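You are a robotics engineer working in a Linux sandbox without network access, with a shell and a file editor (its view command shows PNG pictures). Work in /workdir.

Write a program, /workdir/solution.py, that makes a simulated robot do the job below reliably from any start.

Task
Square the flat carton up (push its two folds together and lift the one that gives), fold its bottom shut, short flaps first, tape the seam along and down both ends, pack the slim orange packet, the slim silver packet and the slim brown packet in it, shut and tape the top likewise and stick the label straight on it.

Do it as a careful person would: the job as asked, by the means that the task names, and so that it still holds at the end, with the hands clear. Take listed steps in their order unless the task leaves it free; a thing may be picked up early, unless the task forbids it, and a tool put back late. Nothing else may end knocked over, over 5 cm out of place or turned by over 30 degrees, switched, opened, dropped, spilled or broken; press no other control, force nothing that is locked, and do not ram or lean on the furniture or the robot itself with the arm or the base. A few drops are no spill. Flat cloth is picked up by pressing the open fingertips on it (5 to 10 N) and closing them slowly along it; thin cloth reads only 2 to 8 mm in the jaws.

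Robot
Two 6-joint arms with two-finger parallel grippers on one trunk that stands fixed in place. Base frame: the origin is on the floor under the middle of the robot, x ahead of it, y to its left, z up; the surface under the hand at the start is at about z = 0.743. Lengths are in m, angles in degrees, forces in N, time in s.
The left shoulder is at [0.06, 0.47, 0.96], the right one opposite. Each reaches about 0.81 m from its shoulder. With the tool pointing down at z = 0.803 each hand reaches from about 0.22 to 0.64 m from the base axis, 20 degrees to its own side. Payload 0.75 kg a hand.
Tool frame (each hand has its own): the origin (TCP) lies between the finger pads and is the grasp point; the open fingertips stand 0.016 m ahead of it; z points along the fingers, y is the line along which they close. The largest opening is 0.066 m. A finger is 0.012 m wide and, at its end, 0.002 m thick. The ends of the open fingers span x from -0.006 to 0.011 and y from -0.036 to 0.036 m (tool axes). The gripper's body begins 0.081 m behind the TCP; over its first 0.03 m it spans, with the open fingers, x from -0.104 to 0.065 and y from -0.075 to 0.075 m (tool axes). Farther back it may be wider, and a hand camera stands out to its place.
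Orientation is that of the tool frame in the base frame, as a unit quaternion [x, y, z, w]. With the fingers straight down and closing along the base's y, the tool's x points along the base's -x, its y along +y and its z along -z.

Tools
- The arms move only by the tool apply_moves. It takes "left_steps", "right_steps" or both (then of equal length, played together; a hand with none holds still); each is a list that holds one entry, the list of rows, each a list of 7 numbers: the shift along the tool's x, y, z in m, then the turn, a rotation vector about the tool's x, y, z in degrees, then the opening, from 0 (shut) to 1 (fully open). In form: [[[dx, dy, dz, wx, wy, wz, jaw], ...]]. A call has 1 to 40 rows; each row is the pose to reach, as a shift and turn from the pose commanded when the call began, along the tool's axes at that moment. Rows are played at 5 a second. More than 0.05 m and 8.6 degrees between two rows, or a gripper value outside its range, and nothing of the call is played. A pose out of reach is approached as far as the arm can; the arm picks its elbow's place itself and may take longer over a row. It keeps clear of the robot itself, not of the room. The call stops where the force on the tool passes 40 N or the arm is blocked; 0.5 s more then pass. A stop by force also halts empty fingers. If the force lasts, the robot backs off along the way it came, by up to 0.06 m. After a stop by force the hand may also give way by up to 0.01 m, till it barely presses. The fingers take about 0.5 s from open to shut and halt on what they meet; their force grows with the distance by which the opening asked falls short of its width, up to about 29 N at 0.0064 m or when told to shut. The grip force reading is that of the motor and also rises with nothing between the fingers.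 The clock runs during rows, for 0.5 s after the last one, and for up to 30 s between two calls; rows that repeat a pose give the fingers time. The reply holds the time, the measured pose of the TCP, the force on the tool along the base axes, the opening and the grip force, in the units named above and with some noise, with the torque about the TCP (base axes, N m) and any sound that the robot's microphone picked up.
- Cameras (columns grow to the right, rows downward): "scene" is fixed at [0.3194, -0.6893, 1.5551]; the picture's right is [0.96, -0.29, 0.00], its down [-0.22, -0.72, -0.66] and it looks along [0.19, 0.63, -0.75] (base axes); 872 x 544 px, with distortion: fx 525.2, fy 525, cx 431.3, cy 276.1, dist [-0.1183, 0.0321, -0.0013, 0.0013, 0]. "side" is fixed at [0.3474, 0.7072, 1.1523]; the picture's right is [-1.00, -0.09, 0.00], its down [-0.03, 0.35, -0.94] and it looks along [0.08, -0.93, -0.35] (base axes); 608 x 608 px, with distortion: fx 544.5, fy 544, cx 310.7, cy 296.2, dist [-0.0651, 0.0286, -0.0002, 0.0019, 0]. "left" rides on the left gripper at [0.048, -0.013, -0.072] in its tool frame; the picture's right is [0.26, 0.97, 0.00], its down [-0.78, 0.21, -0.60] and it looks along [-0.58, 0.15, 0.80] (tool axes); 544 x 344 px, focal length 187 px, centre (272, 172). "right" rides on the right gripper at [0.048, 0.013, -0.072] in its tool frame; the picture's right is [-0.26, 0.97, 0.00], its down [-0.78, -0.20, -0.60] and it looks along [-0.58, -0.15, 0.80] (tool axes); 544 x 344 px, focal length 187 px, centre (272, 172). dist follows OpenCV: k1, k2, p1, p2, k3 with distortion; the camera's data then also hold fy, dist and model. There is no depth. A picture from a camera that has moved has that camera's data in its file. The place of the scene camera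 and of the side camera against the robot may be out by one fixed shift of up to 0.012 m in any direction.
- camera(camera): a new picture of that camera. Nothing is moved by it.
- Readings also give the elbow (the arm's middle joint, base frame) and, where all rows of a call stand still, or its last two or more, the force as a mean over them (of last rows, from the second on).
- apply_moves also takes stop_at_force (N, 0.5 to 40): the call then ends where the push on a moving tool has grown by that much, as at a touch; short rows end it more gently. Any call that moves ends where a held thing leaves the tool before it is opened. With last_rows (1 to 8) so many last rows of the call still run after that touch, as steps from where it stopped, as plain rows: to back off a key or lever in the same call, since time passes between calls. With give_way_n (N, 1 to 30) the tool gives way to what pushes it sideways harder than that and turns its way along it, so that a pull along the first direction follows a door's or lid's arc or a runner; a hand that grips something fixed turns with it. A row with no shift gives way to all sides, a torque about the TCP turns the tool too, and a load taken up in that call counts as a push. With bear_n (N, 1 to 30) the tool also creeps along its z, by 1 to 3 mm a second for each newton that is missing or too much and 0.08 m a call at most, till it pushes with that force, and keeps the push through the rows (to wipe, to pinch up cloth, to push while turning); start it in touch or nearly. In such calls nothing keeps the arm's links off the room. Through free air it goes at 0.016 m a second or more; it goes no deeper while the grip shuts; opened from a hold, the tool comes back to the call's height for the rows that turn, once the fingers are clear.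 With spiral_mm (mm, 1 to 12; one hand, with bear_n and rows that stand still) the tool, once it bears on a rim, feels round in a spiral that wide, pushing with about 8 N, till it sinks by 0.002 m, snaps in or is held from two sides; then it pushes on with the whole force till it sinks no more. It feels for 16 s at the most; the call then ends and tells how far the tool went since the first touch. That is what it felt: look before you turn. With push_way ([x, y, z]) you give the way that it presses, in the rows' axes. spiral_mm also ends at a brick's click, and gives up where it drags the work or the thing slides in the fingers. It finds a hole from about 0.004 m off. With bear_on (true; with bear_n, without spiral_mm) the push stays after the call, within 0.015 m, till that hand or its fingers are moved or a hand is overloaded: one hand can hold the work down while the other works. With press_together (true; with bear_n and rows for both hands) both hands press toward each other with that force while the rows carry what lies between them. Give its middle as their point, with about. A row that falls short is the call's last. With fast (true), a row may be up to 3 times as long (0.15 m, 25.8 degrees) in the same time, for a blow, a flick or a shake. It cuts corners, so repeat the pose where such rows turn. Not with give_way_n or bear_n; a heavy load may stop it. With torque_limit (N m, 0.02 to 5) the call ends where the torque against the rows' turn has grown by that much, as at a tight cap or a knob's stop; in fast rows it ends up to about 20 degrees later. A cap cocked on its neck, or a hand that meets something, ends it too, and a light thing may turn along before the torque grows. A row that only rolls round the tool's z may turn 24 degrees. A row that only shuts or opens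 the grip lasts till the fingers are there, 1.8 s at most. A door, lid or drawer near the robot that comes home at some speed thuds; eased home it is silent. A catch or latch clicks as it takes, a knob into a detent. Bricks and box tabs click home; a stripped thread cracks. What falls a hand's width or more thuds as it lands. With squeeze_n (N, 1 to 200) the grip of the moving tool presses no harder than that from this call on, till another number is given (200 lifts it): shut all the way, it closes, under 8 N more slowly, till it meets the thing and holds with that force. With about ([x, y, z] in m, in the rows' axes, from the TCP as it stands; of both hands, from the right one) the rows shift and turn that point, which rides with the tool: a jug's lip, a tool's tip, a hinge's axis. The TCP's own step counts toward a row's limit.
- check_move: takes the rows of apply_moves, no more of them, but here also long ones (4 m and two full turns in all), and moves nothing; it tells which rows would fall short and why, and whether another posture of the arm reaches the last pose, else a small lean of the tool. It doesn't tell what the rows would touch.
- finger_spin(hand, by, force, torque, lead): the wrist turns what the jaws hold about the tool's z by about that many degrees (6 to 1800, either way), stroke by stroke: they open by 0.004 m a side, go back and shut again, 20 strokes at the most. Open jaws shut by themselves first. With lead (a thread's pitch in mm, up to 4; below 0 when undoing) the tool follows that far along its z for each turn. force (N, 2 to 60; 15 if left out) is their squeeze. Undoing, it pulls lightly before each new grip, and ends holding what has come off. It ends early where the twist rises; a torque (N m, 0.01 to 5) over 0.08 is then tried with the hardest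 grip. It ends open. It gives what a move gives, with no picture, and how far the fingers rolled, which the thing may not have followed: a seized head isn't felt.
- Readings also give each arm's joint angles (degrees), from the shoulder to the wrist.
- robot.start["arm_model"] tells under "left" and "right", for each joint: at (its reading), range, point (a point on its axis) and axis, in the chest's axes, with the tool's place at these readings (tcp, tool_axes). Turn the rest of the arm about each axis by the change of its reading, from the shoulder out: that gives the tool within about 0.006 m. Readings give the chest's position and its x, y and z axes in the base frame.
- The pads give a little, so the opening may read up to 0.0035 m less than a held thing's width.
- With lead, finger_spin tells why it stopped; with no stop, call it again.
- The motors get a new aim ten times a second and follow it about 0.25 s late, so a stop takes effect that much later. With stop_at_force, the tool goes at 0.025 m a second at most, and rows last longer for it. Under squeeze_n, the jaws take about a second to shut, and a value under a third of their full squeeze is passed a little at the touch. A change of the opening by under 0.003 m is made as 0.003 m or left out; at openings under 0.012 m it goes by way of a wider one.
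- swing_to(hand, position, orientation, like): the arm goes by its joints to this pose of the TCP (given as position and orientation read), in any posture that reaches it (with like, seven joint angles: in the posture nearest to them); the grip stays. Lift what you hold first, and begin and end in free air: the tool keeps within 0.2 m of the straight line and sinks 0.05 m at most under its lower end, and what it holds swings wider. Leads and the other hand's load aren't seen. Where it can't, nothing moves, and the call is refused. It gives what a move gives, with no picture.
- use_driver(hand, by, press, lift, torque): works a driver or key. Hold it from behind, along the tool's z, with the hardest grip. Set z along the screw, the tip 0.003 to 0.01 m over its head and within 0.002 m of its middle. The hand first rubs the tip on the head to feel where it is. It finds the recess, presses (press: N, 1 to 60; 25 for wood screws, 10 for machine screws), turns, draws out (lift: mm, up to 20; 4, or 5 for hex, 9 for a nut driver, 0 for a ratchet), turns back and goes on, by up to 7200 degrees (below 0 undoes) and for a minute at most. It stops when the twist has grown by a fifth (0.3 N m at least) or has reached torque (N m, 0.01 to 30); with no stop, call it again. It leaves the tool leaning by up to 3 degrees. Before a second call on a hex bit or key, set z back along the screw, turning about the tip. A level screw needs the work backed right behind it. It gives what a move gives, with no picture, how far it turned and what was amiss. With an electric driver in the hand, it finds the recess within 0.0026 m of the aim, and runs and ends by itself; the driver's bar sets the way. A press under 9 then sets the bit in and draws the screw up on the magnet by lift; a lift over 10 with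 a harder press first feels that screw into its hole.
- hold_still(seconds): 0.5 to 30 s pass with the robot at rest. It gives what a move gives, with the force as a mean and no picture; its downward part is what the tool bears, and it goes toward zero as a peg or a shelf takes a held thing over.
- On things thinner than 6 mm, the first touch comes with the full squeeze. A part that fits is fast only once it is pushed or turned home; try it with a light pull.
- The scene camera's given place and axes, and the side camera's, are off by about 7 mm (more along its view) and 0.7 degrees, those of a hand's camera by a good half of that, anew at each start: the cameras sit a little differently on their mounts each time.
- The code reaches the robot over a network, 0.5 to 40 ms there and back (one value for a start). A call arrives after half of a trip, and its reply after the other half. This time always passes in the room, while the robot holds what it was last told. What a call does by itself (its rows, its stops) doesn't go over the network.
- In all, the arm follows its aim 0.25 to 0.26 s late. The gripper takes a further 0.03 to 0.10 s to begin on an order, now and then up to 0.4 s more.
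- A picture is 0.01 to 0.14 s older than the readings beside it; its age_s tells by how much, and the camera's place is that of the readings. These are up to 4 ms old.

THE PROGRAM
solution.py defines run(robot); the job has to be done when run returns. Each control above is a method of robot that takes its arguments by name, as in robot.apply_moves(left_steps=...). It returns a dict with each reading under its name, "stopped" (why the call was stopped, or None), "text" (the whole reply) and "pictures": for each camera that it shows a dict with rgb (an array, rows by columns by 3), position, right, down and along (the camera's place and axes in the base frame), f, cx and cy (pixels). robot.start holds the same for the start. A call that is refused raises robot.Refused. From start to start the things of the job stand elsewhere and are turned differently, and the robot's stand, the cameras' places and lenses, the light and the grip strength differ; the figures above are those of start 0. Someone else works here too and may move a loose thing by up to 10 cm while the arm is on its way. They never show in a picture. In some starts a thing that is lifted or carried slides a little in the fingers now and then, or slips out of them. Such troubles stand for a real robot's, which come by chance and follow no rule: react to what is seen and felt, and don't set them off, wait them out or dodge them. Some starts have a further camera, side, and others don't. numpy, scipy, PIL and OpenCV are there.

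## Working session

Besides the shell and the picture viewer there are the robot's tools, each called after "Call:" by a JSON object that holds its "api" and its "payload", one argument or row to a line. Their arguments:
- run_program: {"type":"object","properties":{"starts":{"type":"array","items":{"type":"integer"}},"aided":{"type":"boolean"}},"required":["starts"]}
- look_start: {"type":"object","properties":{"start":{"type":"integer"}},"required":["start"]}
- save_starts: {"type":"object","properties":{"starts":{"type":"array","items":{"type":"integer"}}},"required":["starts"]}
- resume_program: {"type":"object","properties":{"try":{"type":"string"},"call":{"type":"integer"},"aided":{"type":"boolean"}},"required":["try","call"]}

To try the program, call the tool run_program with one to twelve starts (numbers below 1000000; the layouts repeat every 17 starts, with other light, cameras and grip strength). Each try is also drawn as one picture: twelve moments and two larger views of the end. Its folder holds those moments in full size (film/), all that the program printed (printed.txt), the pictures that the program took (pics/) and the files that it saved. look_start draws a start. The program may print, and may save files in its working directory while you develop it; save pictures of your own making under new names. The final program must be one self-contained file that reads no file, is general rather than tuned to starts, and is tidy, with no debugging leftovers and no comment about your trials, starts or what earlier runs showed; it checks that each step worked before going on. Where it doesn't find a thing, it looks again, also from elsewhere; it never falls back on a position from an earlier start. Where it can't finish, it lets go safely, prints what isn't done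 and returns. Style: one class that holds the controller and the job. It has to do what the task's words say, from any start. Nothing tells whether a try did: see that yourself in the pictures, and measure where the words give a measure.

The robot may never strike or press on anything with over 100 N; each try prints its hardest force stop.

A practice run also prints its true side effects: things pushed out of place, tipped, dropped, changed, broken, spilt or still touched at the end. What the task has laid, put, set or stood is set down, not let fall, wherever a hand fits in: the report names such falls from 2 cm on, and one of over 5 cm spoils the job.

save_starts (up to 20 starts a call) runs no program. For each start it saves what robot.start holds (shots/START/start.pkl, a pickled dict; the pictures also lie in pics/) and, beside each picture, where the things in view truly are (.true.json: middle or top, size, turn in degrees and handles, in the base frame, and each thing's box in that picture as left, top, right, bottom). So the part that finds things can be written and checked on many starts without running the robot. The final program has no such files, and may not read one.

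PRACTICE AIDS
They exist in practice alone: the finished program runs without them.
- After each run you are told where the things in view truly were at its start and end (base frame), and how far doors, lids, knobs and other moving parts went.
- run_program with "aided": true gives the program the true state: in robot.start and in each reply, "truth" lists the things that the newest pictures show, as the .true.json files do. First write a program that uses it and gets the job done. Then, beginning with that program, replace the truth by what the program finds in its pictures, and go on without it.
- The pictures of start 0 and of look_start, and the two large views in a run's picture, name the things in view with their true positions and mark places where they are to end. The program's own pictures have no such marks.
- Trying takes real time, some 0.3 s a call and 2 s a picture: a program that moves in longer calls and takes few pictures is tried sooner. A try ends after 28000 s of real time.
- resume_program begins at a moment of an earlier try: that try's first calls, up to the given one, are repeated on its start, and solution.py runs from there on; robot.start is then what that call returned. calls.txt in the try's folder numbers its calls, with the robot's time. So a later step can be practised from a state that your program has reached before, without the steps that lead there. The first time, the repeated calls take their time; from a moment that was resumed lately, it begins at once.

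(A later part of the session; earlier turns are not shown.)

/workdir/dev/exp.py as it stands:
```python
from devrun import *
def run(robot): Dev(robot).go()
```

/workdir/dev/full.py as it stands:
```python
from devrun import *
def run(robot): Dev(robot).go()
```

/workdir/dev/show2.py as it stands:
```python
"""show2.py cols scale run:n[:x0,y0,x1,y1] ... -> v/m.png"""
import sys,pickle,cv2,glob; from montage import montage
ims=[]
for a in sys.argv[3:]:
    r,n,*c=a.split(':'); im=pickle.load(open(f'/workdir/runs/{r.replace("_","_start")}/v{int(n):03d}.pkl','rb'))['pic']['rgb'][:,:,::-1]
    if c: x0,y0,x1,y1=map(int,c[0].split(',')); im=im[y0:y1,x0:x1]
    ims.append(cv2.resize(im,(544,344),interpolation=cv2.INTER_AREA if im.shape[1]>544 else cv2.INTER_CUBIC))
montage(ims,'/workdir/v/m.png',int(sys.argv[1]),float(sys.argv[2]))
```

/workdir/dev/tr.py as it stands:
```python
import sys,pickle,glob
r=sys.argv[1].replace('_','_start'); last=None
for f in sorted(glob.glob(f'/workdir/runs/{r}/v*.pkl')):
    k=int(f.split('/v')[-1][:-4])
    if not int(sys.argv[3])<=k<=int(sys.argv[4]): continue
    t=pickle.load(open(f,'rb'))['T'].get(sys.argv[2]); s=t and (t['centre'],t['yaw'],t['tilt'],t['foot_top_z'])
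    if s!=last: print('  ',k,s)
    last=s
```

View /workdir/v/m.png

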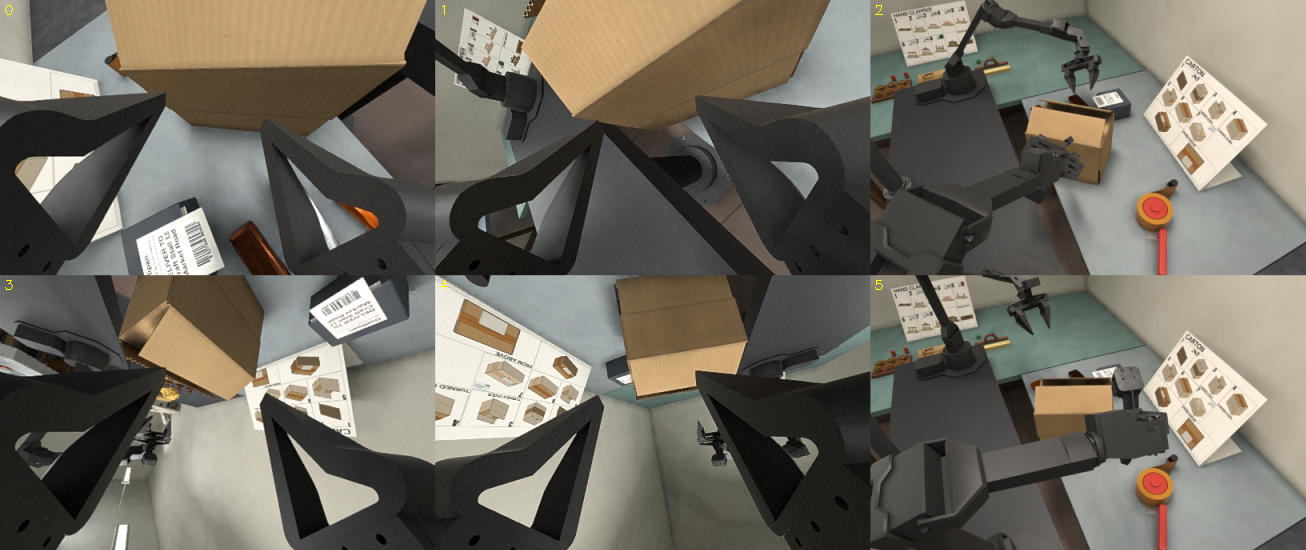

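```bash
cd /workdir/dev; ./L 093_65 85 112 220; sed -n 800,930p sol.py
```

```text
86 look_from:623 travel | l e 1,0,-0 F -3,2,-2 w66 | c 0.500,-0.123,0.747 y-98 t0 w2 b0,-0,0,0 t0,-0,0,0
87 look_from:625 wait | c 0.500,-0.123,0.747 y-98 t0 w2 b0,-0,0,0 t0,-0,0,0
90 open_up:872 travel | l e -0,1,1 F -4,2,-0 w0 | r e -3,0,0 F -4,-0,-0 w66 | c 0.500,-0.123,0.747 y-98 t0 w2 b0,-0,0,0 t0,-0,0,0
94 open_up:874 move | l e 2,-4,10 F -4,2,6 w0 | r e -1,2,-1 F 1,0,2 w66 | c 0.500,-0.123,0.747 y-98 t0 w2 b0,-0,0,0 t0,-0,0,0
95 open_up:875 move | l e 2,-1,6 F -4,2,4 w0 | r e -0,-1,-1 F -2,-1,0 w66 | c 0.500,-0.123,0.747 y-98 t0 w2 b0,-0,0,0 t0,-0,0,0
96 open_up:876 settle | l e 2,-3,4 F 1,-0,8 w0 | r e -1,1,-0 F -2,-0,-0 w66 | c 0.500,-0.124,0.747 y-98 t0 w2 b0,-0,0,0 t0,-0,0,0
97 open_up:876 settle | l e 2,-3,4 F 4,-2,9 w0 | r e 1,0,-0 F -2,-0,2 w66 | c 0.500,-0.124,0.747 y-98 t0 w2 b0,-0,0,0 t0,-0,0,0
98 open_up:876 settle | l e 0,-2,3 F 4,-5,8 w0 | c 0.500,-0.124,0.747 y-98 t0 w2 b0,-0,0,0 t0,-0,0,0
99 open_up:877 press | l e -4,-3,2 F 2,12,10 w0 | r e 5,1,1 F -3,-13,1 w66 | c 0.497,-0.122,0.747 y-96 t0 w2 b0,-0,0,0 t0,-0,0,0
100 open_up:879 move | l e -4,-1,2 F 1,19,10 w0 | r e 6,1,5 F -3,-17,0 w66 | c 0.497,-0.122,0.747 y-96 t0 w12 b0,-0,0,0 t0,0,0,0
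101 open_up:881 move | l e -4,-2,1 F -2,9,8 w0 | r e 1,2,4 F -1,-7,0 w66 | c 0.495,-0.123,0.747 y-97 t0 w32 b0,-0,0,0 t0,0,0,0
102 open_up:885 move | l e -2,-1,1 F 1,5,7 w0 | r e 4,-4,3 F -4,-8,3 w66 | c 0.499,-0.125,0.748 y-96 t0 w80 b0,-0,0,0 t0,0,0,0
103 open_up:886 wait | c 0.499,-0.125,0.748 y-96 t0 w80 b0,-0,0,0 t0,-0,0,0
104 open_up:888 move | l e -2,-3,1 F 1,-1,8 w0 | r e 1,-1,-1 F 1,-1,2 w66 | c 0.497,-0.124,0.747 y-97 t0 w31 b0,-0,0,0 t0,-0,0,0
105 open_up:890 move | l e -5,6,-14 F 5,-5,-2 w0 | r e -1,-0,1 F -1,0,-1 w66 | c 0.504,-0.099,0.754 y-93 t3 w18 b0,-0,0,0 t0,-0,0,0
106 rise:564 travel | l e 1,1,-4 F -0,0,-2 w0 | r e -0,-1,-0 F -0,0,-2 w66 | c 0.516,-0.065,0.790 y-90 t19 w23 b0,1,0,0 t0,-0,1,0
107 stand_by:573 travel | l e 1,-1,1 F 3,-2,-0 w66 | r e -0,1,0 F 2,-0,0 w66 | c 0.515,-0.066,0.791 y-90 t21 w21 b0,1,0,0 t0,-0,1,0
111 recover:601 press | l e -0,-1,1 F -0,1,0 w66 | r e 0,0,1 F 0,0,-0 w66 | c 0.515,-0.066,0.791 y-90 t21 w21 b0,1,0,0 t0,0,1,0
112 recover:603 grip | r e 0,0,1 F -1,0,0 w66 | c 0.515,-0.066,0.791 y-90 t21 w21 b0,1,0,0 t0,0,1,0
            self.park(0.4)
        after, more = self.sight_flat()
        self.flat, agreement = self.adjust(before, views + more)
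        self.table = self.flat[2, 3]
        x, y = np.clip(at(self.flat, 0.085 * X)[:2], (0.41, -0.17), (0.425, -0.08))
        self.spot = pose((x, -0.095, self.table), turn(Z, -27))
        self.clearing = pose((x, y - 0.01, self.table), turn(Z, -4))
        self.require(gap(before, after)[0] < 0.008 and agreement > 0.7, "the pictures of the carton disagree")

    def find_lying(self, skews):
        """Find the lying carton again, and which of these angles its walls have; gives how far it moved."""
        if self.room:
            return 0.0
        views, known = self.look(*HANDS, "scene"), self.flat
        tries = [(*self.search(lying_tube(skew), known, views, NEARBY, NEARBY, range(-24, 25, 6)), skew)
                 for skew in skews]
        frame, score, skew = max(tries, key=lambda found: found[1])
        self.require(score > 0.15, "the carton isn't in sight")
        if skew < 10:
            self.flat, self.skew = self.fit(FLAT_FLAPS, frame, views, ON_THE_LEVEL)[0], skew
        else:
            tries = [(*self.fit(lying_tube(near), frame, views, ON_THE_LEVEL), near)
                     for near in range(skew - 9, skew + 10, 3)]
            self.flat, _, self.skew = max(tries, key=lambda found: found[1])
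        return gap(known, self.flat)[0]

    def check_lying(self):
        self.rise(0.2)
        self.stand_by(at(self.flat, (0.06, 0, 0.03)), 0.25)
        self.find_lying([2, 20, 35, 50, 65, 80, 95])
        return self.skew

    def fold_tip(self, x, z, lean, back, finger=0):
        """A fingertip in the lying carton's cross-section; the hand leans along x, and back to the robot."""
        return tip_at(self.flat, (x, -0.025, z), turn(X, back) @ aim((-sin(lean), 0, -cos(lean)), -Y), finger)

    def centre_flat(self, leans):
        """Press both hands' fingertips on the flat carton and slide it to where both can work on it."""
        middle = pose((0.43, np.clip(self.flat[1, 3], -0.17, 0.04), self.table), turn(Z, -88))
        y = np.clip(0.43 - self.flat[0, 3], -0.08, 0.08)

        def hands(shares, z):
            tools = {hand: [] for hand in HANDS}
            for share, (hand, x) in itertools.product(shares, (("left", -0.07), ("right", 0.2))):
                point = at(blend(self.flat, middle, share), (x, y, z))
                ahead, lean = unit((point - SHOULDER[hand]) * (1, 1, 0)), np.interp(share, (0, 1), (leans[hand], 20))
                tools[hand].append(tip_at(np.eye(4), point, aim(sin(lean) * ahead - cos(lean) * Z, -ahead)))
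            return tools

        self.jaw = {hand: 0.0 for hand in HANDS}
        self.travel(**{hand: tools[0] for hand, tools in hands([0], 0.09).items()})
        self.require(self.find_lying([2]) < 0.03, "the carton was moved")
        self.move(**hands([0], 0.008))
        self.press(left=-6 * Z, right=-6 * Z)
        self.move(speed=0.06, **hands(np.linspace(0, 1, 12), 0.008))
        self.press(left=0 * Z, right=0 * Z)
        self.flat = middle

    def open_up(self, back):
        """Push the two folds together and lift the one that gives."""
        height = (0.0095, 0.008, 0.011, 0.007)[self.tries % 4]

        def hands(out, *angles, up=0.0):
            return {"left": [self.fold_tip(-0.121 - out, 0.0015 + up, -30, back["left"])] * len(angles),
                    "right": [self.fold_tip(0.121 + out + 0.17 * cos(angle),
                                            height + up - angle / 10000 + 0.17 * sin(angle),
                                            18 + angle / 5, back["right"], -1) for angle in angles]}

        def squeeze(newtons):
            return {"left": newtons * (self.flat[:3, 0] - 0.15 * Z), "right": -newtons * self.flat[:3, 0]}

        self.jaw = {"left": 0.0, "right": 1.0}
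        self.travel(**{hand: tools[0] for hand, tools in hands(0.01, 0, up=0.085).items()})
        self.require(self.find_lying([2]) < 0.012, "the carton was moved")
        self.move(**hands(0.01, 0))
        self.move(**hands(0.001, 0))
        self.settle(*HANDS)
        self.press(**squeeze(15))
        self.push = squeeze(20)
        self.move(speed=0.02, **hands(0, 3, 6, 9))
        self.push = squeeze(8)
        self.move(speed=0.04, **hands(0, 15, 20, 25, 30))
        wall = self.tip("right", -1) - self.tip("left") - 0.242 * self.flat[:3, 0]
        self.push = squeeze(4)
        if 0.15 < np.linalg.norm(wall) < 0.185 and wall[2] > 0.04:
            self.move(speed=0.06, **hands(0, *range(35, 81, 5)))
            self.wait(3)
            self.push = squeeze(1)
            self.move(speed=0.06, **hands(0, 70, 60, 50, 40, 30))
        self.push = squeeze(0)
        self.move(**{hand: pose(0.03 * Z - 0.015 * SIDE[hand] * self.flat[:3, 0]) @ self.goal(hand) for hand in HANDS})

    def square_up(self, back):
        """Bend the walls well past square and hold them there, so that they spring back to square."""
        slide, along = 0.05, self.flat[:3, 0]

        def left(x, z, lean=30):
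            return self.fold_tip(x - 0.122, z, -lean, back["left"])

        def hook(x, angle):
            return self.fold_tip(x + 0.123 + 0.156 * cos(angle), 0.003 + 0.156 * sin(angle), 22, back["right"], -1)

        def top(angle):
            return self.fold_tip(slide + 0.06 + 0.173 * cos(angle), 0.003 + 0.173 * sin(angle), 13, back["right"], 1)

        start = min(self.skew - 8, 75)
        self.jaw = {"left": 0.0, "right": 1.0}
        self.travel(left=left(-0.02, 0.1), right=shift(z=0.06) @ hook(0.03, start))
        self.require(self.find_lying([self.skew]) < 0.015, "the carton was moved")
        self.move(left=left(-0.008, 0.002), right=hook(0.018, start))
        self.push = {"left": 3 * along, "right": -3 * along}
        shares = np.linspace(0, 1, 8)
        self.move(speed=0.06, left=[left(slide * share, 0.002, 30 + 5 * share) for share in shares],
                  right=[hook(slide * share, start + (84 - start) * share) for share in shares])
        self.move(right=top(84))
        self.press(left=0 * Z, right=-4 * along - 12 * Z)
        self.travel(left=left(slide - 0.03, 0.08, 35))
        self.stand_by(self.flat[:3, 3] + 0.08 * Y, 0.22, ["left"])
        self.move(speed=0.06, right=[top(angle) for angle in range(90, 136, 5)])
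        self.wait(9)
        self.push["right"] = -4 * Z
        self.move(speed=0.06, right=[top(angle) for angle in range(130, 84, -5)])
        self.push["right"] = 0 * Z
        self.move(speed=0.06, right=pose(0.05 * along + 0.04 * Z) @ self.goal("right"))

    # ------------------------------------------------------------ moving the box

    def search_box(self, frame, flaps_up, views, reach, yaw):
        shape, shifts = standing_box(frame[2, 3] - self.table, flaps_up), np.arange(-reach, reach, 0.01)
        frame, score = self.search(shape, frame, views, shifts, shifts, range(-yaw, yaw + 1, 6))
        return self.fit(shape, frame, views, ON_THE_LEVEL)[0], score
```

```bash
cd /workdir/dev; ./py show2.py 2 0.9 093_65:88 093_65:89 093_65:108 093_65:109 ; ls /workdir/runs/093_start65 | head; ls /workdir/runs/093_start65/film
```

```text
calls.txt
exp_used.py
film
film.png
log.txt
out.txt
pics
printed.txt
sol_used.py
solution.py
00_0s.png
01_19s.png
02_63s.png
03_92s.png
04_137s.png
05_168s.png
06_209s.png
07_247s.png
08_288s.png
09_329s.png
10_379s.png
11_399s.png
```

View /workdir/v/m.png

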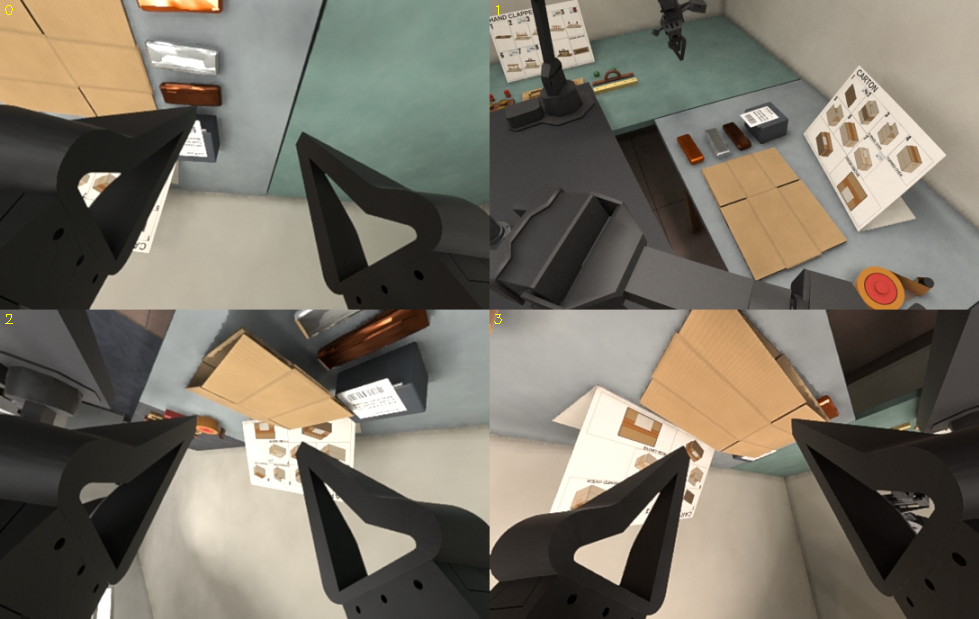

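```bash
cd /workdir/dev; sed -n 1,48p sol.py; sed -n 745,800p sol.py; sed -n 1454,1590p sol.py
```

```text
"""Set up a flat carton, tape its bottom, pack it, tape its top and label it.

Lengths are in m, angles in degrees, forces in N; poses are 4 x 4 matrices in the base frame.
"""
import copy
import itertools

import cv2
import numpy as np
from scipy.optimize import least_squares
from scipy.spatial.transform import Rotation

HANDS = ("left", "right")
SIDE = {"left": 1, "right": -1}
X, Y, Z = np.eye(3)

# The arms: link lengths, joint limits, and how their soft joints yield.
UPPER_ARM, FOREARM, HAND_LENGTH, ELBOW_CROOK = 0.3059, 0.300, 0.1998, 11.23
JOINT_MIN = np.array([-174, -103, 24, -174, 4, -174])
JOINT_MAX = np.array([174, 69.5, 177, 174, 125, 174])
JOINT_SPARE = np.array([3, 3, 14, 20, 11, 10])
JOINT_SENSE = {"left": np.array([-1, 1, 1, -1, 1, -1]), "right": np.ones(6)}
SHOULDER = {hand: np.array([0.06, 0.47 * SIDE[hand], 0.96]) for hand in HANDS}
FRICTION_LAG = np.array([0.2, 0.68, 0.47, 0.24, 0.18, 0.35])
YIELD_PER_NM = np.array([0.68, 0.28, 0.38, 0.72, 0.15, 4.5])
SAG_PER_LEVER = np.array([[0, 0, 0, 0], [3.3, 1.7, 1.0, 0.2], [0, 1.7, 0.7, 0],
                          [0, 0, 2.5, 1.3], [0, 0, 1.6, 0.6], [0, 0, 0, -0.8]])
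FINGERTIP = np.array([0.003, 0, 0.016])
OPENING = 0.066
HAND_BODY = np.array([*itertools.product((-0.03, 0.03), (-0.075, -0.03, 0.03, 0.075), (-0.081, -0.11)),
                      *itertools.product((-0.11, -0.07, 0.066), (-0.021, 0.021), (-0.09, -0.125)),
                      *itertools.product((-0.035, 0.035), (-0.035, 0.035), (-0.16, -0.23)),
                      *((0, side * y, z) for side in (-1, 1) for y, z in ((0.055, -0.02), (0.073, -0.05)))])

# The carton, from its middle: outer half length and width, flap hinge, shut face, end of the open flaps.
HALF_LENGTH, HALF_WIDTH, HINGE, TAPED, RIM = 0.123, 0.088, 0.051, 0.053, 0.136
BOARD_TINT = np.array([0.23, 0.33])
GLARE = {"orange": 0.4, "brown": 0.2, "silver": 0.8, "white": 1, "pale": 0.5}
ON_THE_LEVEL = (30, 30, 0, 0, 0, 10)
LEANS = (10, 15, 5, 20, 0, -10, -20, 25, 30, 35, 40, 45)
FLAP_GRIPS = tuple(itertools.product((15, 0, 30, -15, -30), (0, 180), (0, -0.05)))
TURNING_GRIPS = tuple(itertools.product((12, 17, 22), (10, 20, 30, 40), (0, 25, -25)))
GUN_GRIPS = tuple(itertools.product((0, -0.065), (0, 20, -20), (0, 15, 30, -15, -30, 50), (180, 0)))
PACKET_GRIPS = tuple(itertools.product((0, 0.015, 0.03), (0, 180, 170, 190), (20, 24, 28)))
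LABEL_GRIPS = tuple(itertools.product((0, -10, 10, -20, 20, -30, 30, -40), (20, 25, 30)))
LOOKOUTS = {"left": ((0.3, 0.23, 0), (0.36, 0.35, 0.03), (0.44, 0.24, 0.08)),
            "right": ((0.4, -0.3, 0.04), (0.36, -0.5, 0.05), (0.46, -0.45, 0.09))}
NEARBY = np.arange(-0.13, 0.131, 0.01)

    def survey_poses(self, hand, middle):
        """Ten unlike postures from which a hand's camera sees a point of the table."""
        options = []
        for *offset, roll in itertools.product((-0.17, -0.07, 0.03), (-0.1, 0.04, 0.18, 0.3), (0.17, 0.29),
                                               range(0, 360, 30)):
            offset = np.multiply(offset, (1, SIDE[hand], 1))
            tool = pose(middle + offset, aim(-offset, X) @ turn(Z, roll) @ turn(Y, 10))
            joints = arm_joints(hand, tool)
            if joints is not None and tool[0, 3] > 0.26 and tool[1, 3] * SIDE[hand] > -0.15 \
                    and np.all(np.abs(joints - (30, 10, 100, 0, 65, 0)) < (60, 55, 55, 125, 45, 140)):
                options.append(joints)
        chosen, weights = [self.target[hand]], (2, 2, 2, 1, 2, 0.7)
        for _ in range(10):
            chosen.append(max(options, key=lambda q: np.linalg.norm((q - chosen) * weights, axis=1).min()))
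        route = [chosen.pop(0)]
        while chosen:
            route.append(chosen.pop(np.abs(route[-1] - chosen).max(axis=1).argmin()))
        return [tool_pose(hand, joints) for joints in route[1:]]

    def park(self, y):
        self.jaw = {hand: 1.0 for hand in HANDS}
        self.travel(**{hand: pose((0.26, y * SIDE[hand], 1.0), aim(-Z, -X)) for hand in HANDS})

    def sight_flat(self):
        """The flat carton's rough frame, and the fixed cameras' views of it with the arms drawn in and spread."""
        def sighting(cast):
            return self.search(FLAT_SHEET, pose((0.43, 0, 0.74), turn(Z, -85)),
                               [{**view, "tint": view["tint"] + cast} for view in views["scene"]],
                               np.arange(-0.2, 0.2, 0.012), np.arange(-0.35, 0.35, 0.012), range(-50, 51, 5))

        views = {name: [] for name in self.fixed_cameras}
        for y in (0.18, 0.67):
            self.park(y)
            for name in views:
                views[name] += self.look(name)
        flat, score = max(map(sighting, (0, -0.07, 0.07)), key=lambda found: found[1])
        self.require(score > 0.3, "the flat carton isn't in sight")
        for name in views:
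            self.balance(views[name], flat)
        return self.fit(FLAT_FLAPS, flat, views["scene"], ON_THE_LEVEL)[0], sum(views.values(), [])

    def survey(self):
        """Look at the flat carton from many postures, to learn its place and the robot's own errors."""
        before, views = self.sight_flat()
        self.anchor()
        self.table = before[2, 3]
        for hand in HANDS:
            round_trip = []
            for tool in self.survey_poses(hand, at(before, 0.085 * X)):
                self.travel(**{hand: tool})
                self.wait(0.5)
                round_trip += self.look(hand)
            self.balance(round_trip, before)
            views += round_trip
            self.park(0.4)

    # ------------------------------------------------------------ the job

    def get_bearings(self):
        self.survey()
        self.gun_ready = pose((0.45, -0.47, self.table + GUN_HEIGHT), turn(Z, 55))
        self.label = shift(0.55, 0.25, self.table + LABEL_HEIGHT)

    def find_feeder(self):
        self.find_label(self.view_table("left"), 0.26)

    def open_carton(self):
        if self.tries and self.check_lying() > 15:
            return
        self.require(abs(at(inverse(self.flat), self.spot[:3, 3])[1]) < RIM + 0.03,
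                     "no part of the table is known to be within reach of both arms")
        if min(self.rehearse(step, LEANS)[1] for step in (self.open_up, self.square_up)) < 0.1:
            self.perform(self.centre_flat, (10, 20, 30, 40))
            self.check_lying()
        self.perform(self.open_up, LEANS)
        self.require(self.check_lying() > 15, "the carton stays flat")

    def square_carton(self):
        if self.tries:
            self.open_carton()
        self.perform(self.square_up, LEANS)
        self.require(self.check_lying() > 78, "the carton isn't square")

    def stand_carton(self):
        if not (self.tries and self.stands()):
            self.perform(self.stand_up, FLAP_GRIPS)
            self.require(self.stands(), "the carton doesn't stand")

    def seal(self):
        """Shut the upper flaps, short ones first, and tape the seam."""
        if self.tries and not self.flaps_up and self.is_taped():
            return
        self.bring_gun(self.gun_ready)
        self.ready_box()
        if self.tries and self.flaps_up == 4:
            self.spread_long_flaps()
            self.ready_box()
        if self.flaps_up:
            self.perform(self.fold_short_flaps, (0, 5, 10, -5, 15))
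            self.ready_box()
        self.perform(self.fold_long_flaps, (0, 10, -10, 20))
        self.view_box(["right"])
        self.take_gun()
        self.perform(self.tape_seam, (12, 16, 20, 24))
        self.set_down("right")
        self.press(left=0 * Z)
        self.require(self.is_taped(), "the tape has a gap")

    def return_gun(self):
        self.rise(0.3)
        self.bring_gun(self.gun_home)

    def right_box(self):
        if self.bottom_up():
            self.perform(self.turn_over, TURNING_GRIPS)
            self.require(not self.bottom_up(), "the box is still upside down")
        self.spot = pose((self.spot[0, 3], -0.078, self.table), turn(Z, -25))

    def pack_packet(self, colour, side):
        if self.tries and self.find_packed(colour):
            return
        for may_clear in (True, True, True, False):
            self.ready_box()
            self.packet = shift(0.42, 0.22, self.table)
            self.find_packet(colour, self.view_table("left"), 0.26, range(-90, 90, 9))
            room = self.rehearse(self.pack, PACKET_GRIPS, colour, side)[1] if may_clear else 1
            across = at(inverse(self.box), self.packet[:3, 3])[1]
            if room < 0 and across < 0.18:
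                self.perform(self.sweep, FLAP_GRIPS, min(0.2 - across, 0.09))
            elif room <= 0.5 and gap(self.packet, self.label)[0] < 0.18 or room < -0.2 and self.packet[0, 3] > 0.4:
                self.perform(self.rake, (25, 35, 15))
            else:
                break
        self.perform(self.pack, PACKET_GRIPS, colour, side)
        self.require(self.find_packed(colour), f"the {colour} packet isn't in the box")

    def make_room(self, colour, side):
        self.require(not self.tries or self.find_packed(colour), f"the {colour} packet isn't in sight")
        self.perform(self.shove, (0, 180), side)
        self.require(self.find_packed(colour) and side * at(inverse(self.box), self.packet[:3, 3])[1] > 0.048,
                     f"the {colour} packet doesn't lie along the wall")

    def label_box(self):
        if not self.is_labelled():
            self.find_feeder()
            self.perform(self.stick_label, LABEL_GRIPS)
            self.require(self.is_labelled(), "the label isn't straight on the box")

    def steps(self):
        return [("find the carton", self.get_bearings), ("find the label", self.find_feeder),
                ("open the carton", self.open_carton), ("square it up", self.square_carton),
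                ("stand it up", self.stand_carton), ("shut and tape the bottom", self.seal),
                ("put the tape gun back", self.return_gun), ("turn the box over", self.right_box),
                ("pack the orange packet", self.pack_packet, "orange", 1),
                ("push it aside", self.make_room, "orange", 1),
                ("pack the silver packet", self.pack_packet, "silver", -1),
                ("push it aside", self.make_room, "silver", -1),
                ("pack the brown packet", self.pack_packet, "brown", 0),
                ("shut and tape the top", self.seal), ("put the tape gun back", self.return_gun),
                ("stick the label on", self.label_box)]

    def succeeds(self, name, step, *arguments):
        try:
            step(*arguments)
        except (RuntimeError, self.robot.Refused) as trouble:
            self.trouble = str(trouble)
            print(f"Couldn't {name}: {trouble}")
            return False
        return True

    def achieve(self, *step):
        """Try a step, and again after each mishap; gives whether it was done in the end."""
        self.trouble = ""
        for self.tries in range(8):
            if self.succeeds(*step):
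                return True
            any(self.succeeds("draw back", self.recover) for _ in range(3))
        return False

    def work(self):
        steps = self.steps()
        while steps and self.achieve(*steps[0]):
            steps.pop(0)
        print("Not done: " + "; ".join(step[0] for step in steps) if steps else "The parcel is finished.")


def run(robot):
    CartonPacker(robot).work()
```

```bash
cd /workdir/dev; cat dry.py | head -120; ls /workdir/shots; ./py tr.py 093_65 "slim silver packet" 93 108
```

```text
"""kinematic dry run of dev/exp.py on layouts: dry.py [layouts]"""
import sys,os,json,glob,re,pickle,traceback; sys.path.insert(0,'/workdir/dev')
from off import *
class Fake:
    class Refused(Exception): pass
    def __init__(s,start,state=None):
        s.layout=start%17; s.start=R(start%17).start; T=truth(start%17)
        s.q={h:np.delete(s.start[h+'_joint angles'],2) for h in HANDS}; s.cmd={h:tool_pose(h,s.q[h]) for h in HANDS}; s.jaw={h:1 for h in HANDS}; s.t=0
        for f in sorted(glob.glob('/workdir/runs/*/state_[67]?.pkl')):
            if int(f.split('start')[1].split('/')[0])%17==s.layout and int(f.split('/')[3][:3])>=37: T={**pickle.load(open(f,'rb'))['T'],**T}
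        c=T['flat carton']['centre']; T.setdefault('red tape gun',dict(name='red tape gun',centre=[.52,c[1]-.43,c[2]+.027],yaw=10,size=[.307,.125,.058]))
        if state:
            d=pickle.load(open(state,'rb')); T=d['T']; s.cmd=dict(d['ordered']); s.q={h:arm_joints(h,s.cmd[h]) for h in HANDS}
        s.T=list(T.values()); s.pics=s.start['pictures']; s.start.update(s.reply()); s.start['pictures']=s.pics; s.warn=set(); s.near={}; s.trace=[]
    def reply(s):
        r=dict(stopped=None,text='time_s',time_s=round(s.t,1),truth=s.T,pictures={})
        for h in HANDS:
            r[h+'_position']=s.cmd[h][:3,3].tolist(); r[h+'_orientation']=Rotation.from_matrix(s.cmd[h][:3,:3]).as_quat().tolist(); r[h+'_joint angles']=np.insert(s.q[h],2,0).tolist()
            r[h+'_wrist_force']=[0,0,0]; r[h+'_ft_torque']=[0,0,0]; r[h+'_gripper_width']=s.jaw[h]*0.066; r[h+'_gripper_force']=0
        return r
    def apply_moves(s,**kw):
        st=[f for f in traceback.extract_stack() if f.filename.endswith('sol.py') and f.name not in('play','call','move','travel','perform')]; where='/'.join(f'{f.name}:{f.lineno}' for f in st[-2:])
        A=dict(s.cmd); H=[h for h in HANDS if h+'_steps' in kw]; n=len(kw[H[0]+'_steps'][0]); assert n<=40
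        for k in range(n):
            for h in H:
                r=kw[h+'_steps'][0][k]; T=A[h]@pose(r[:3],turn(r[3:6])); d,a=gap(s.cmd[h],T); s.cmd[h]=T
                if d>0.05 or a>8.6: raise s.Refused(f'row too long {d} {a}')
                q=arm_joints(h,T)
                if q is None: raise s.Refused('cmd out of reach')
                if np.abs(q-s.q[h]).max()>40: s.warn.add(f'{where} {h} jump')
                s.q[h]=q; s.jaw[h]=r[6]
            for h in H: s.hits(h,where)
            s.trace.append((where,dict(s.q),dict(s.jaw)))
        s.t+=0.5+0.2*n; return s.reply()
    def swing_to(s,hand,position,orientation,like=None):
        s.cmd[hand]=pose(position,Rotation.from_quat(orientation).as_matrix()); s.q[hand]=arm_joints(hand,s.cmd[hand]); return s.reply()
    def hits(s,h,where):
        L=np.linspace; w=s.jaw[h]*.033; T=s.p.goal(h) if 0 else s.cmd[h]
        parts=dict(rail=block(L(-.03,.03,5),L(-.075,.075,9),(-.081,-.11)),dummy=block(L(-.11,-.06,4),L(-.021,.021,3),(-.095,-.13)),cam=block((.04,.066),L(-.021,.021,3),(-.075,-.105)),
            finger=np.vstack([L([0,k*(w+.006),0.004],[0,k*(w+.04),-.05],5) for k in(-1,1)]),wrist=block((-.04,0,.04),(-.04,0,.04),L(-.12,-.23,5)))
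        obst={'plate':(shift(-.1,0,.415),np.array([.56,1.3,.83]))}
        for t in s.T:
            if t['name'] in('label','label feeder','red tape gun') or 'packet' in t['name']:
                if not any(k in where for k in {'label':('label',),'feeder':('label',),'gun':('gun','tape','lift','set_down','let_go'),'packet':('lift','rake','pack','label','shove')}[t['name'].split()[-1]]): obst[t['name'].split()[-1]]=(pose(t['centre'],turn(Z,t['yaw'])),np.maximum(t['size'],.02))
        if 'gun' in obst: G=obst['gun'][0]; obst['gun']=(G@shift(.036,.009),np.array([.1,.1,.058])); obst['handle']=(G@shift(-.087,-.018),np.array([.13,.02,.03]))
        O=s.cmd[HANDS[h=='left']]; obst.update(Orail=(O@shift(z=-.096),np.array([.06,.15,.03])),Odummy=(O@shift(-.07,0,-.112),np.array([.08,.042,.036])),Ocam=(O@shift(.045,0,-.09),np.array([.042,.042,.03])),Owrist=(O@shift(z=-.175),np.array([.08,.08,.13])),Ofinger=(O@shift(z=-.035),np.array([.025,.03+s.jaw[HANDS[h=='left']]*.066,.1])))
        for n,P in parts.items():
            P=at(T,P)
            for o,(F,size) in obst.items():
                d=(np.abs(at(inverse(F),P))-size/2).max(1).min()
                k=f"{where.split(':')[0]} {h[0]} {n}-{o}"
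                if d<(.004 if o[0]!='O' else -.006 if o=='Ofinger' else 0): s.near[k]=min(s.near.get(k,(9,'')),(round(d*1000),where.split('/')[0]))
    def hold_still(s,seconds): s.t+=seconds; return s.reply()
    def camera(s,camera): return dict(text='taken',stopped=None,pictures={camera:s.pics[camera]},truth=s.T)
if __name__=='__main__':
    src=open('/workdir/dev/full.py').read(); m=re.search(r"state=\('(\w+)',(\d+)\)",src)
    D='/tmp/dry/'+(sys.argv+['a'])[1]; os.system(f'rm -rf {D}; mkdir -p {D}'); os.chdir(D); out=sys.stdout; W={}; WH={}
    for start in [int(m.group(1).split('start')[1])] if m else map(int,sys.argv[1:] or range(17)):
        sys.stdout=open('out.txt','w',buffering=1); g={}; exec(compile(src,'/workdir/dev/full.py','exec'),g); f=Fake(start,m and f'/workdir/runs/{m.group(1)}/state_{m.group(2)}.pkl')
        try: g['run'](f); res='ok'
        except RuntimeError as e: res=str(e)+str([f'{x.name}:{x.lineno}' for x in traceback.extract_tb(e.__traceback__) if x.filename.endswith('sol.py')][:3])
        for k,(d,w) in f.near.items(): W.setdefault(k,[]).append(f'{start}:{d}'); WH[k]=w
        L=[l.strip(' >\n') for l in open('out.txt') if l.startswith('  >') and ('room' not in l or os.environ.get('SHOW','zzz') in l or min(map(float,l.split()[-2:]))<float(os.environ.get('ROOM',.5)))]
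        print(start,res,round(f.t),*L,*sorted(f.warn),sep=' | ',file=out,end='\n' if f.warn or L else '; ')
    print(file=out)
    for k in W: print(k,WH[k].split(':')[1],'-',*W[k][:8],file=out)
0
1
10
1000
1001
1002
1003
1004
1005
1006
1007
1008
1009
1010
1011
1012
1013
1014
1015
1016
1017
1034
1051
11
12
13
14
15
16
2
3
4
5
6
7
8
9
   93 ([0.487, 0.093, 0.757], 81.0, 0, [0.745, 0.768])
   108 ([0.486, 0.105, 0.757], 80.0, 0, [0.745, 0.768])
```

```bash
cd /workdir/dev; sed -n 365,610p sol.py
```

```text
        self.packet = None      # where the packet lies that is being packed
        self.label = None       # where the label lies on its feeder

    # ------------------------------------------------------------ moving

    def call(self, control, **arguments):
        reply = self.reading if self.room else getattr(self.robot, control)(**arguments)
        if "left_position" in reply:
            self.reading = reply
        return reply

    def joints(self, hand):
        return np.delete(self.reading[hand + "_joint angles"], 2)

    def width(self, hand):
        return self.reading[hand + "_gripper_width"]

    def tool(self, hand):
        """Where a tool truly is."""
        return self.goal(hand) if self.room else tool_pose(hand, self.joints(hand) + self.zero_error[hand])

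    def tip(self, hand, finger=0):
        return at(self.tool(hand), FINGERTIP + finger * OPENING / 2 * Y)

    def goal(self, hand):
        return tool_pose(hand, self.target[hand])

    def lag(self):
        """How far the two hands together are held back from their goals."""
        return sum(gap(self.tool(hand), self.goal(hand))[0] for hand in HANDS)

    def take_over(self):
        """Go on from where the arms stand, as at the start and after a stop."""
        for hand in HANDS:
            self.ordered[hand] = pose(self.reading[hand + "_position"],
                                      Rotation.from_quat(self.reading[hand + "_orientation"]).as_matrix())
        self.relax()

    def relax(self):
        """Drop the goals and pushes, and take the present postures for the goals."""
        for hand in HANDS:
            self.target[hand] = self.joints(hand) + self.zero_error[hand]
            self.trend[hand], self.trim[hand] = np.zeros(6), np.zeros(6)
            self.push[hand], self.pushing[hand] = np.zeros(3), np.zeros(3)

    def anchor(self):
        """Tell the robot the hands' poses outright, so that the rows count from poses that are known."""
        for hand in HANDS:
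            tool = self.order(hand, self.target[hand])
            self.call("swing_to", hand=hand, position=tool[:3, 3].tolist(), like=self.reading[hand + "_joint angles"],
                      orientation=Rotation.from_matrix(tool[:3, :3]).as_quat().tolist())
            self.ordered[hand] = tool

    def room_at(self, hand, joints):
        """How far an arm is from its limits and from obstacles: ample from 1 on, none under 0."""
        read, body = joints - self.zero_error[hand], at(tool_pose(hand, joints), HAND_BODY)
        return min(*(np.minimum(read - JOINT_MIN, JOINT_MAX - read) / JOINT_SPARE),
                   *((np.abs(at(inverse(frame), body)) - half).max(axis=1).min() / 0.015
                     for frame, half in self.obstacles.values()))

    def solve(self, hand, tool):
        joints = arm_joints(hand, tool)
        if self.room and joints is None:
            self.room[hand] = -99
            return self.target[hand]
        self.require(joints is not None and self.room_at(hand, joints) > -0.3, f"the {hand} hand can't reach there")
        return joints

    def require(self, condition, trouble):
        if not (condition or self.room):
            raise RuntimeError(trouble)

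    def rehearse(self, step, options, *arguments):
        """Go through a step in thought with each option; gives the best for each hand, and the room they leave."""
        rooms = {hand: [] for hand in HANDS}
        for option in options:
            twin = copy.copy(self)
            vars(twin).update({name: copy.copy(value) for name, value in vars(self).items() if name != "robot"})
            twin.room = dict.fromkeys(HANDS, 1.0)
            step.__func__(twin, *arguments, dict.fromkeys(HANDS, option))
            for hand in HANDS:
                rooms[hand].append(round(twin.room[hand], 1))
            if all(max(room) >= 1 for room in rooms.values()):
                break
        return {hand: options[np.argmax(rooms[hand])] for hand in HANDS}, min(map(max, rooms.values()))

    def perform(self, step, options, *arguments):
        choice, room = self.rehearse(step, options, *arguments)
        self.require(room > -0.25, "the work is out of reach")
        step(*arguments, choice)

    def order(self, hand, joints):
        """The pose to command so that an arm comes to these joints despite sag, friction and its push."""
        self.trend[hand] = np.clip(self.trend[hand] + (joints - self.target[hand]) / 0.15, -1, 1)
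        self.target[hand] = joints
        missing = self.push[hand] - self.pushing[hand]
        self.pushing[hand] = self.pushing[hand] + unit(missing) * min(2.5, np.linalg.norm(missing))
        tool, points, axes = arm_chain(hand, joints)
        levers = [points[2] - points[1], points[3] - points[2], 0.2 * tool[:3, 2], -0.1 * tool[:3, 0]]
        sag = np.sum(SAG_PER_LEVER * (axes @ np.cross(levers, -Z).T), axis=1)
        give = YIELD_PER_NM * (np.cross(axes, tool[:3, 3] - points) @ self.pushing[hand])
        lead = FRICTION_LAG * self.trend[hand] + self.trim[hand] + give - sag
        return tool_pose(hand, np.clip(joints - self.zero_error[hand] + lead, JOINT_MIN, JOINT_MAX))

    def play(self, paths, **options):
        """Run equally long lists of joint angles, one row for each."""
        if self.room:
            for hand, path in paths.items():
                stride = np.abs(np.diff([self.target[hand], *path], axis=0)).max()
                self.room[hand] = min(self.room[hand], (45 - stride) / 25, *(self.room_at(hand, q) for q in path))
                self.target[hand] = path[-1]
            return
        rows = [{hand: self.ordered[hand] for hand in paths}]
        for joints in zip(*paths.values()):
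            last, new = rows[-1], {hand: self.order(hand, q) for hand, q in zip(paths, joints)}
            parts = int(np.max([np.divide(gap(last[hand], new[hand]), (0.048, 8.4)) for hand in paths])) + 1
            rows += [{hand: blend(last[hand], new[hand], (k + 1) / parts) for hand in paths} for k in range(parts)]
        for first in range(1, len(rows), 40):
            batch, steps = rows[first:first + 40], {}
            for hand in paths:
                relative = [inverse(self.ordered[hand]) @ row[hand] for row in batch]
                steps[hand + "_steps"] = [[np.r_[step[:3, 3], rotation_vector(step), self.jaw[hand]].tolist()
                                           for step in relative]]
            reply = self.call("apply_moves", **steps, **options)
            trouble = reply["stopped"] or "a pose was out of reach" * ("out of reach" in reply["text"])
            if trouble:
                self.take_over()
                if "left the tool" in trouble:
                    self.jaw["right" if "right hand" in trouble else "left"] = 1.0
                raise RuntimeError(trouble)
            self.ordered.update(batch[-1])

    def move(self, speed=0.1, about=np.zeros(3), wary=False, **tools):
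        """Take the hands together along straight lines through a pose, or equally many poses, each.

        A wary move is given up at a touch.
        """
        ways = {hand: [self.goal(hand), *np.reshape(poses, (-1, 4, 4))] @ pose(about) for hand, poses in tools.items()}
        paths = {hand: [] for hand in tools}
        for k in range(1, len(next(iter(ways.values())))):
            rows = int(np.max([np.divide(gap(way[k - 1], way[k]), (0.2 * speed, 6)) for way in ways.values()])) + 1
            for hand, way in ways.items():
                paths[hand] += [self.solve(hand, blend(way[k - 1], way[k], (row + 1) / rows) @ pose(-about))
                                for row in range(rows)]
        self.play(paths, **({"stop_at_force": 13} if wary else {}))

    def travel(self, speed=0.2, **tools):
        """Move through free air: the tool point goes straight while the wrist joints turn evenly."""
        ends = {hand: self.solve(hand, tool) for hand, tool in tools.items()}
        rows = 1 + int(max(max(gap(self.goal(hand), tools[hand])[0] / (0.2 * speed),
                               np.abs(ends[hand] - self.target[hand]).max() / 6.5) for hand in tools))
        paths = {}
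        for hand in tools:
            self.trim[hand] = np.zeros(6)
            paths[hand] = np.linspace(self.target[hand], ends[hand], rows + 1)[1:]
            places = np.linspace(self.goal(hand)[:3, 3], tools[hand][:3, 3], rows + 1)[1:]
            for joints, place in zip(paths[hand], places):
                for _ in range(4):
                    tool, points, axes = arm_chain(hand, joints)
                    slope = np.cross(axes[:3], tool[:3, 3] - points[:3])
                    joints[:3] += np.degrees(np.linalg.solve(slope @ slope.T + 1e-3 * np.eye(3),
                                                             slope @ (place - tool[:3, 3])))
        self.play(paths)

    def press(self, **forces):
        """Let the hands push with these forces where they stand."""
        self.push.update(forces)
        rows = 1 + int(max(np.linalg.norm(force - self.pushing[hand]) for hand, force in forces.items()) / 2.5)
        self.play({hand: [self.target[hand]] * rows for hand in forces})

    def settle(self, *hands):
        """Trim away what the readings show to be left between free hands and their goals."""
        for _ in range(3):
            off = [hand for hand in hands if gap(self.tool(hand), self.goal(hand))[0] > 0.0012]
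            for hand in off:
                error = self.target[hand] - self.joints(hand) - self.zero_error[hand]
                self.trim[hand] = self.trim[hand] + np.clip(np.where(np.abs(error) > 0.06, 0.8 * error, 0), -1, 1)
                self.trend[hand] = np.where(np.abs(error) > 0.1, np.sign(error), self.trend[hand])
            if off:
                self.play({hand: [self.target[hand]] for hand in off})

    def grip(self, hand, opening, squeeze=200):
        self.jaw[hand] = min(opening / OPENING, 1.0)
        self.play({hand: [self.target[hand]] * 2}, squeeze_n=squeeze)

    def wait(self, seconds):
        self.call("hold_still", seconds=seconds)

    def rise(self, height, hands=HANDS):
        """Stop pushing and take the hands up to a height over the table, drawing them in if need be."""
        tools = {}
        for hand in hands:
            self.push[hand] = np.zeros(3)
            raised = shift(z=max(0.0, self.table + height - self.goal(hand)[2, 3])) @ self.goal(hand)
            inward = unit((SHOULDER[hand] - raised[:3, 3]) * (1, 1, 0))
            options = [pose(inward * draw) @ raised for draw in (0, 0.03, 0.06, 0.1)]
            options += [pose(option[:3, 3], aim(-Z - 0.4 * inward, inward)) for option in options]
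            joints = [arm_joints(hand, tool) for tool in options]
            tools[hand] = options[np.argmax([-99 if q is None else min(self.room_at(hand, q), 0.5) for q in joints])]
        self.travel(speed=0.15, **tools)

    def stand_by(self, point, height, hands=HANDS):
        """Put the open hands to both sides of a point, at a height over the table, looking at it."""
        tools = {}
        for hand in hands:
            self.jaw[hand] = 1.0
            place = np.array([0.36, np.clip(point[1], -0.12, 0.1) + 0.26 * SIDE[hand], self.table + height])
            tools[hand] = pose(place, aim(point - place, -Z) @ turn(Y, 10))
        self.travel(**tools)

    def lift(self, hand, *tools):
        """Lift what a hand holds through some poses, and remember the way back."""
        self.way_back[hand] = [shift(z=0.001) @ self.goal(hand)]
        for tool in tools:
            self.move(**{hand: tool})
            self.way_back[hand].insert(0, tool)

    def let_go(self, hand):
        self.press(**{hand: 0 * Z})
        self.grip(hand, self.width(hand) + 0.03)
        self.way_back.pop(hand, None)
        self.move(**{hand: shift(z=0.04) @ self.goal(hand) @ shift(z=-0.02)})
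        self.rise(0.18, [hand])

    def set_down(self, hand):
        """Put what a hand has lifted back where it was taken from."""
        self.travel(**{hand: self.way_back[hand][0]})
        self.move(**{hand: self.way_back[hand]})
        self.let_go(hand)

    def recover(self):
        """After a mishap: let go, draw back, and put back what the hands carry."""
        self.obstacles.pop("box", None)
        self.way_back = {hand: way for hand, way in self.way_back.items()
                         if self.jaw[hand] == 0 and self.width(hand) > 0.012}
        self.relax()
        self.press(left=0 * Z, right=0 * Z)
        if "right" not in self.way_back:
            self.grip("right", self.width("right") + 0.015)
        self.rise(0.27)
        self.stand_by(np.array([0.42, 0, self.table]), 0.33, [hand for hand in HANDS if hand not in self.way_back])
        self.anchor()
        for hand in list(self.way_back):
            self.set_down(hand)

    # ------------------------------------------------------------ seeing
```

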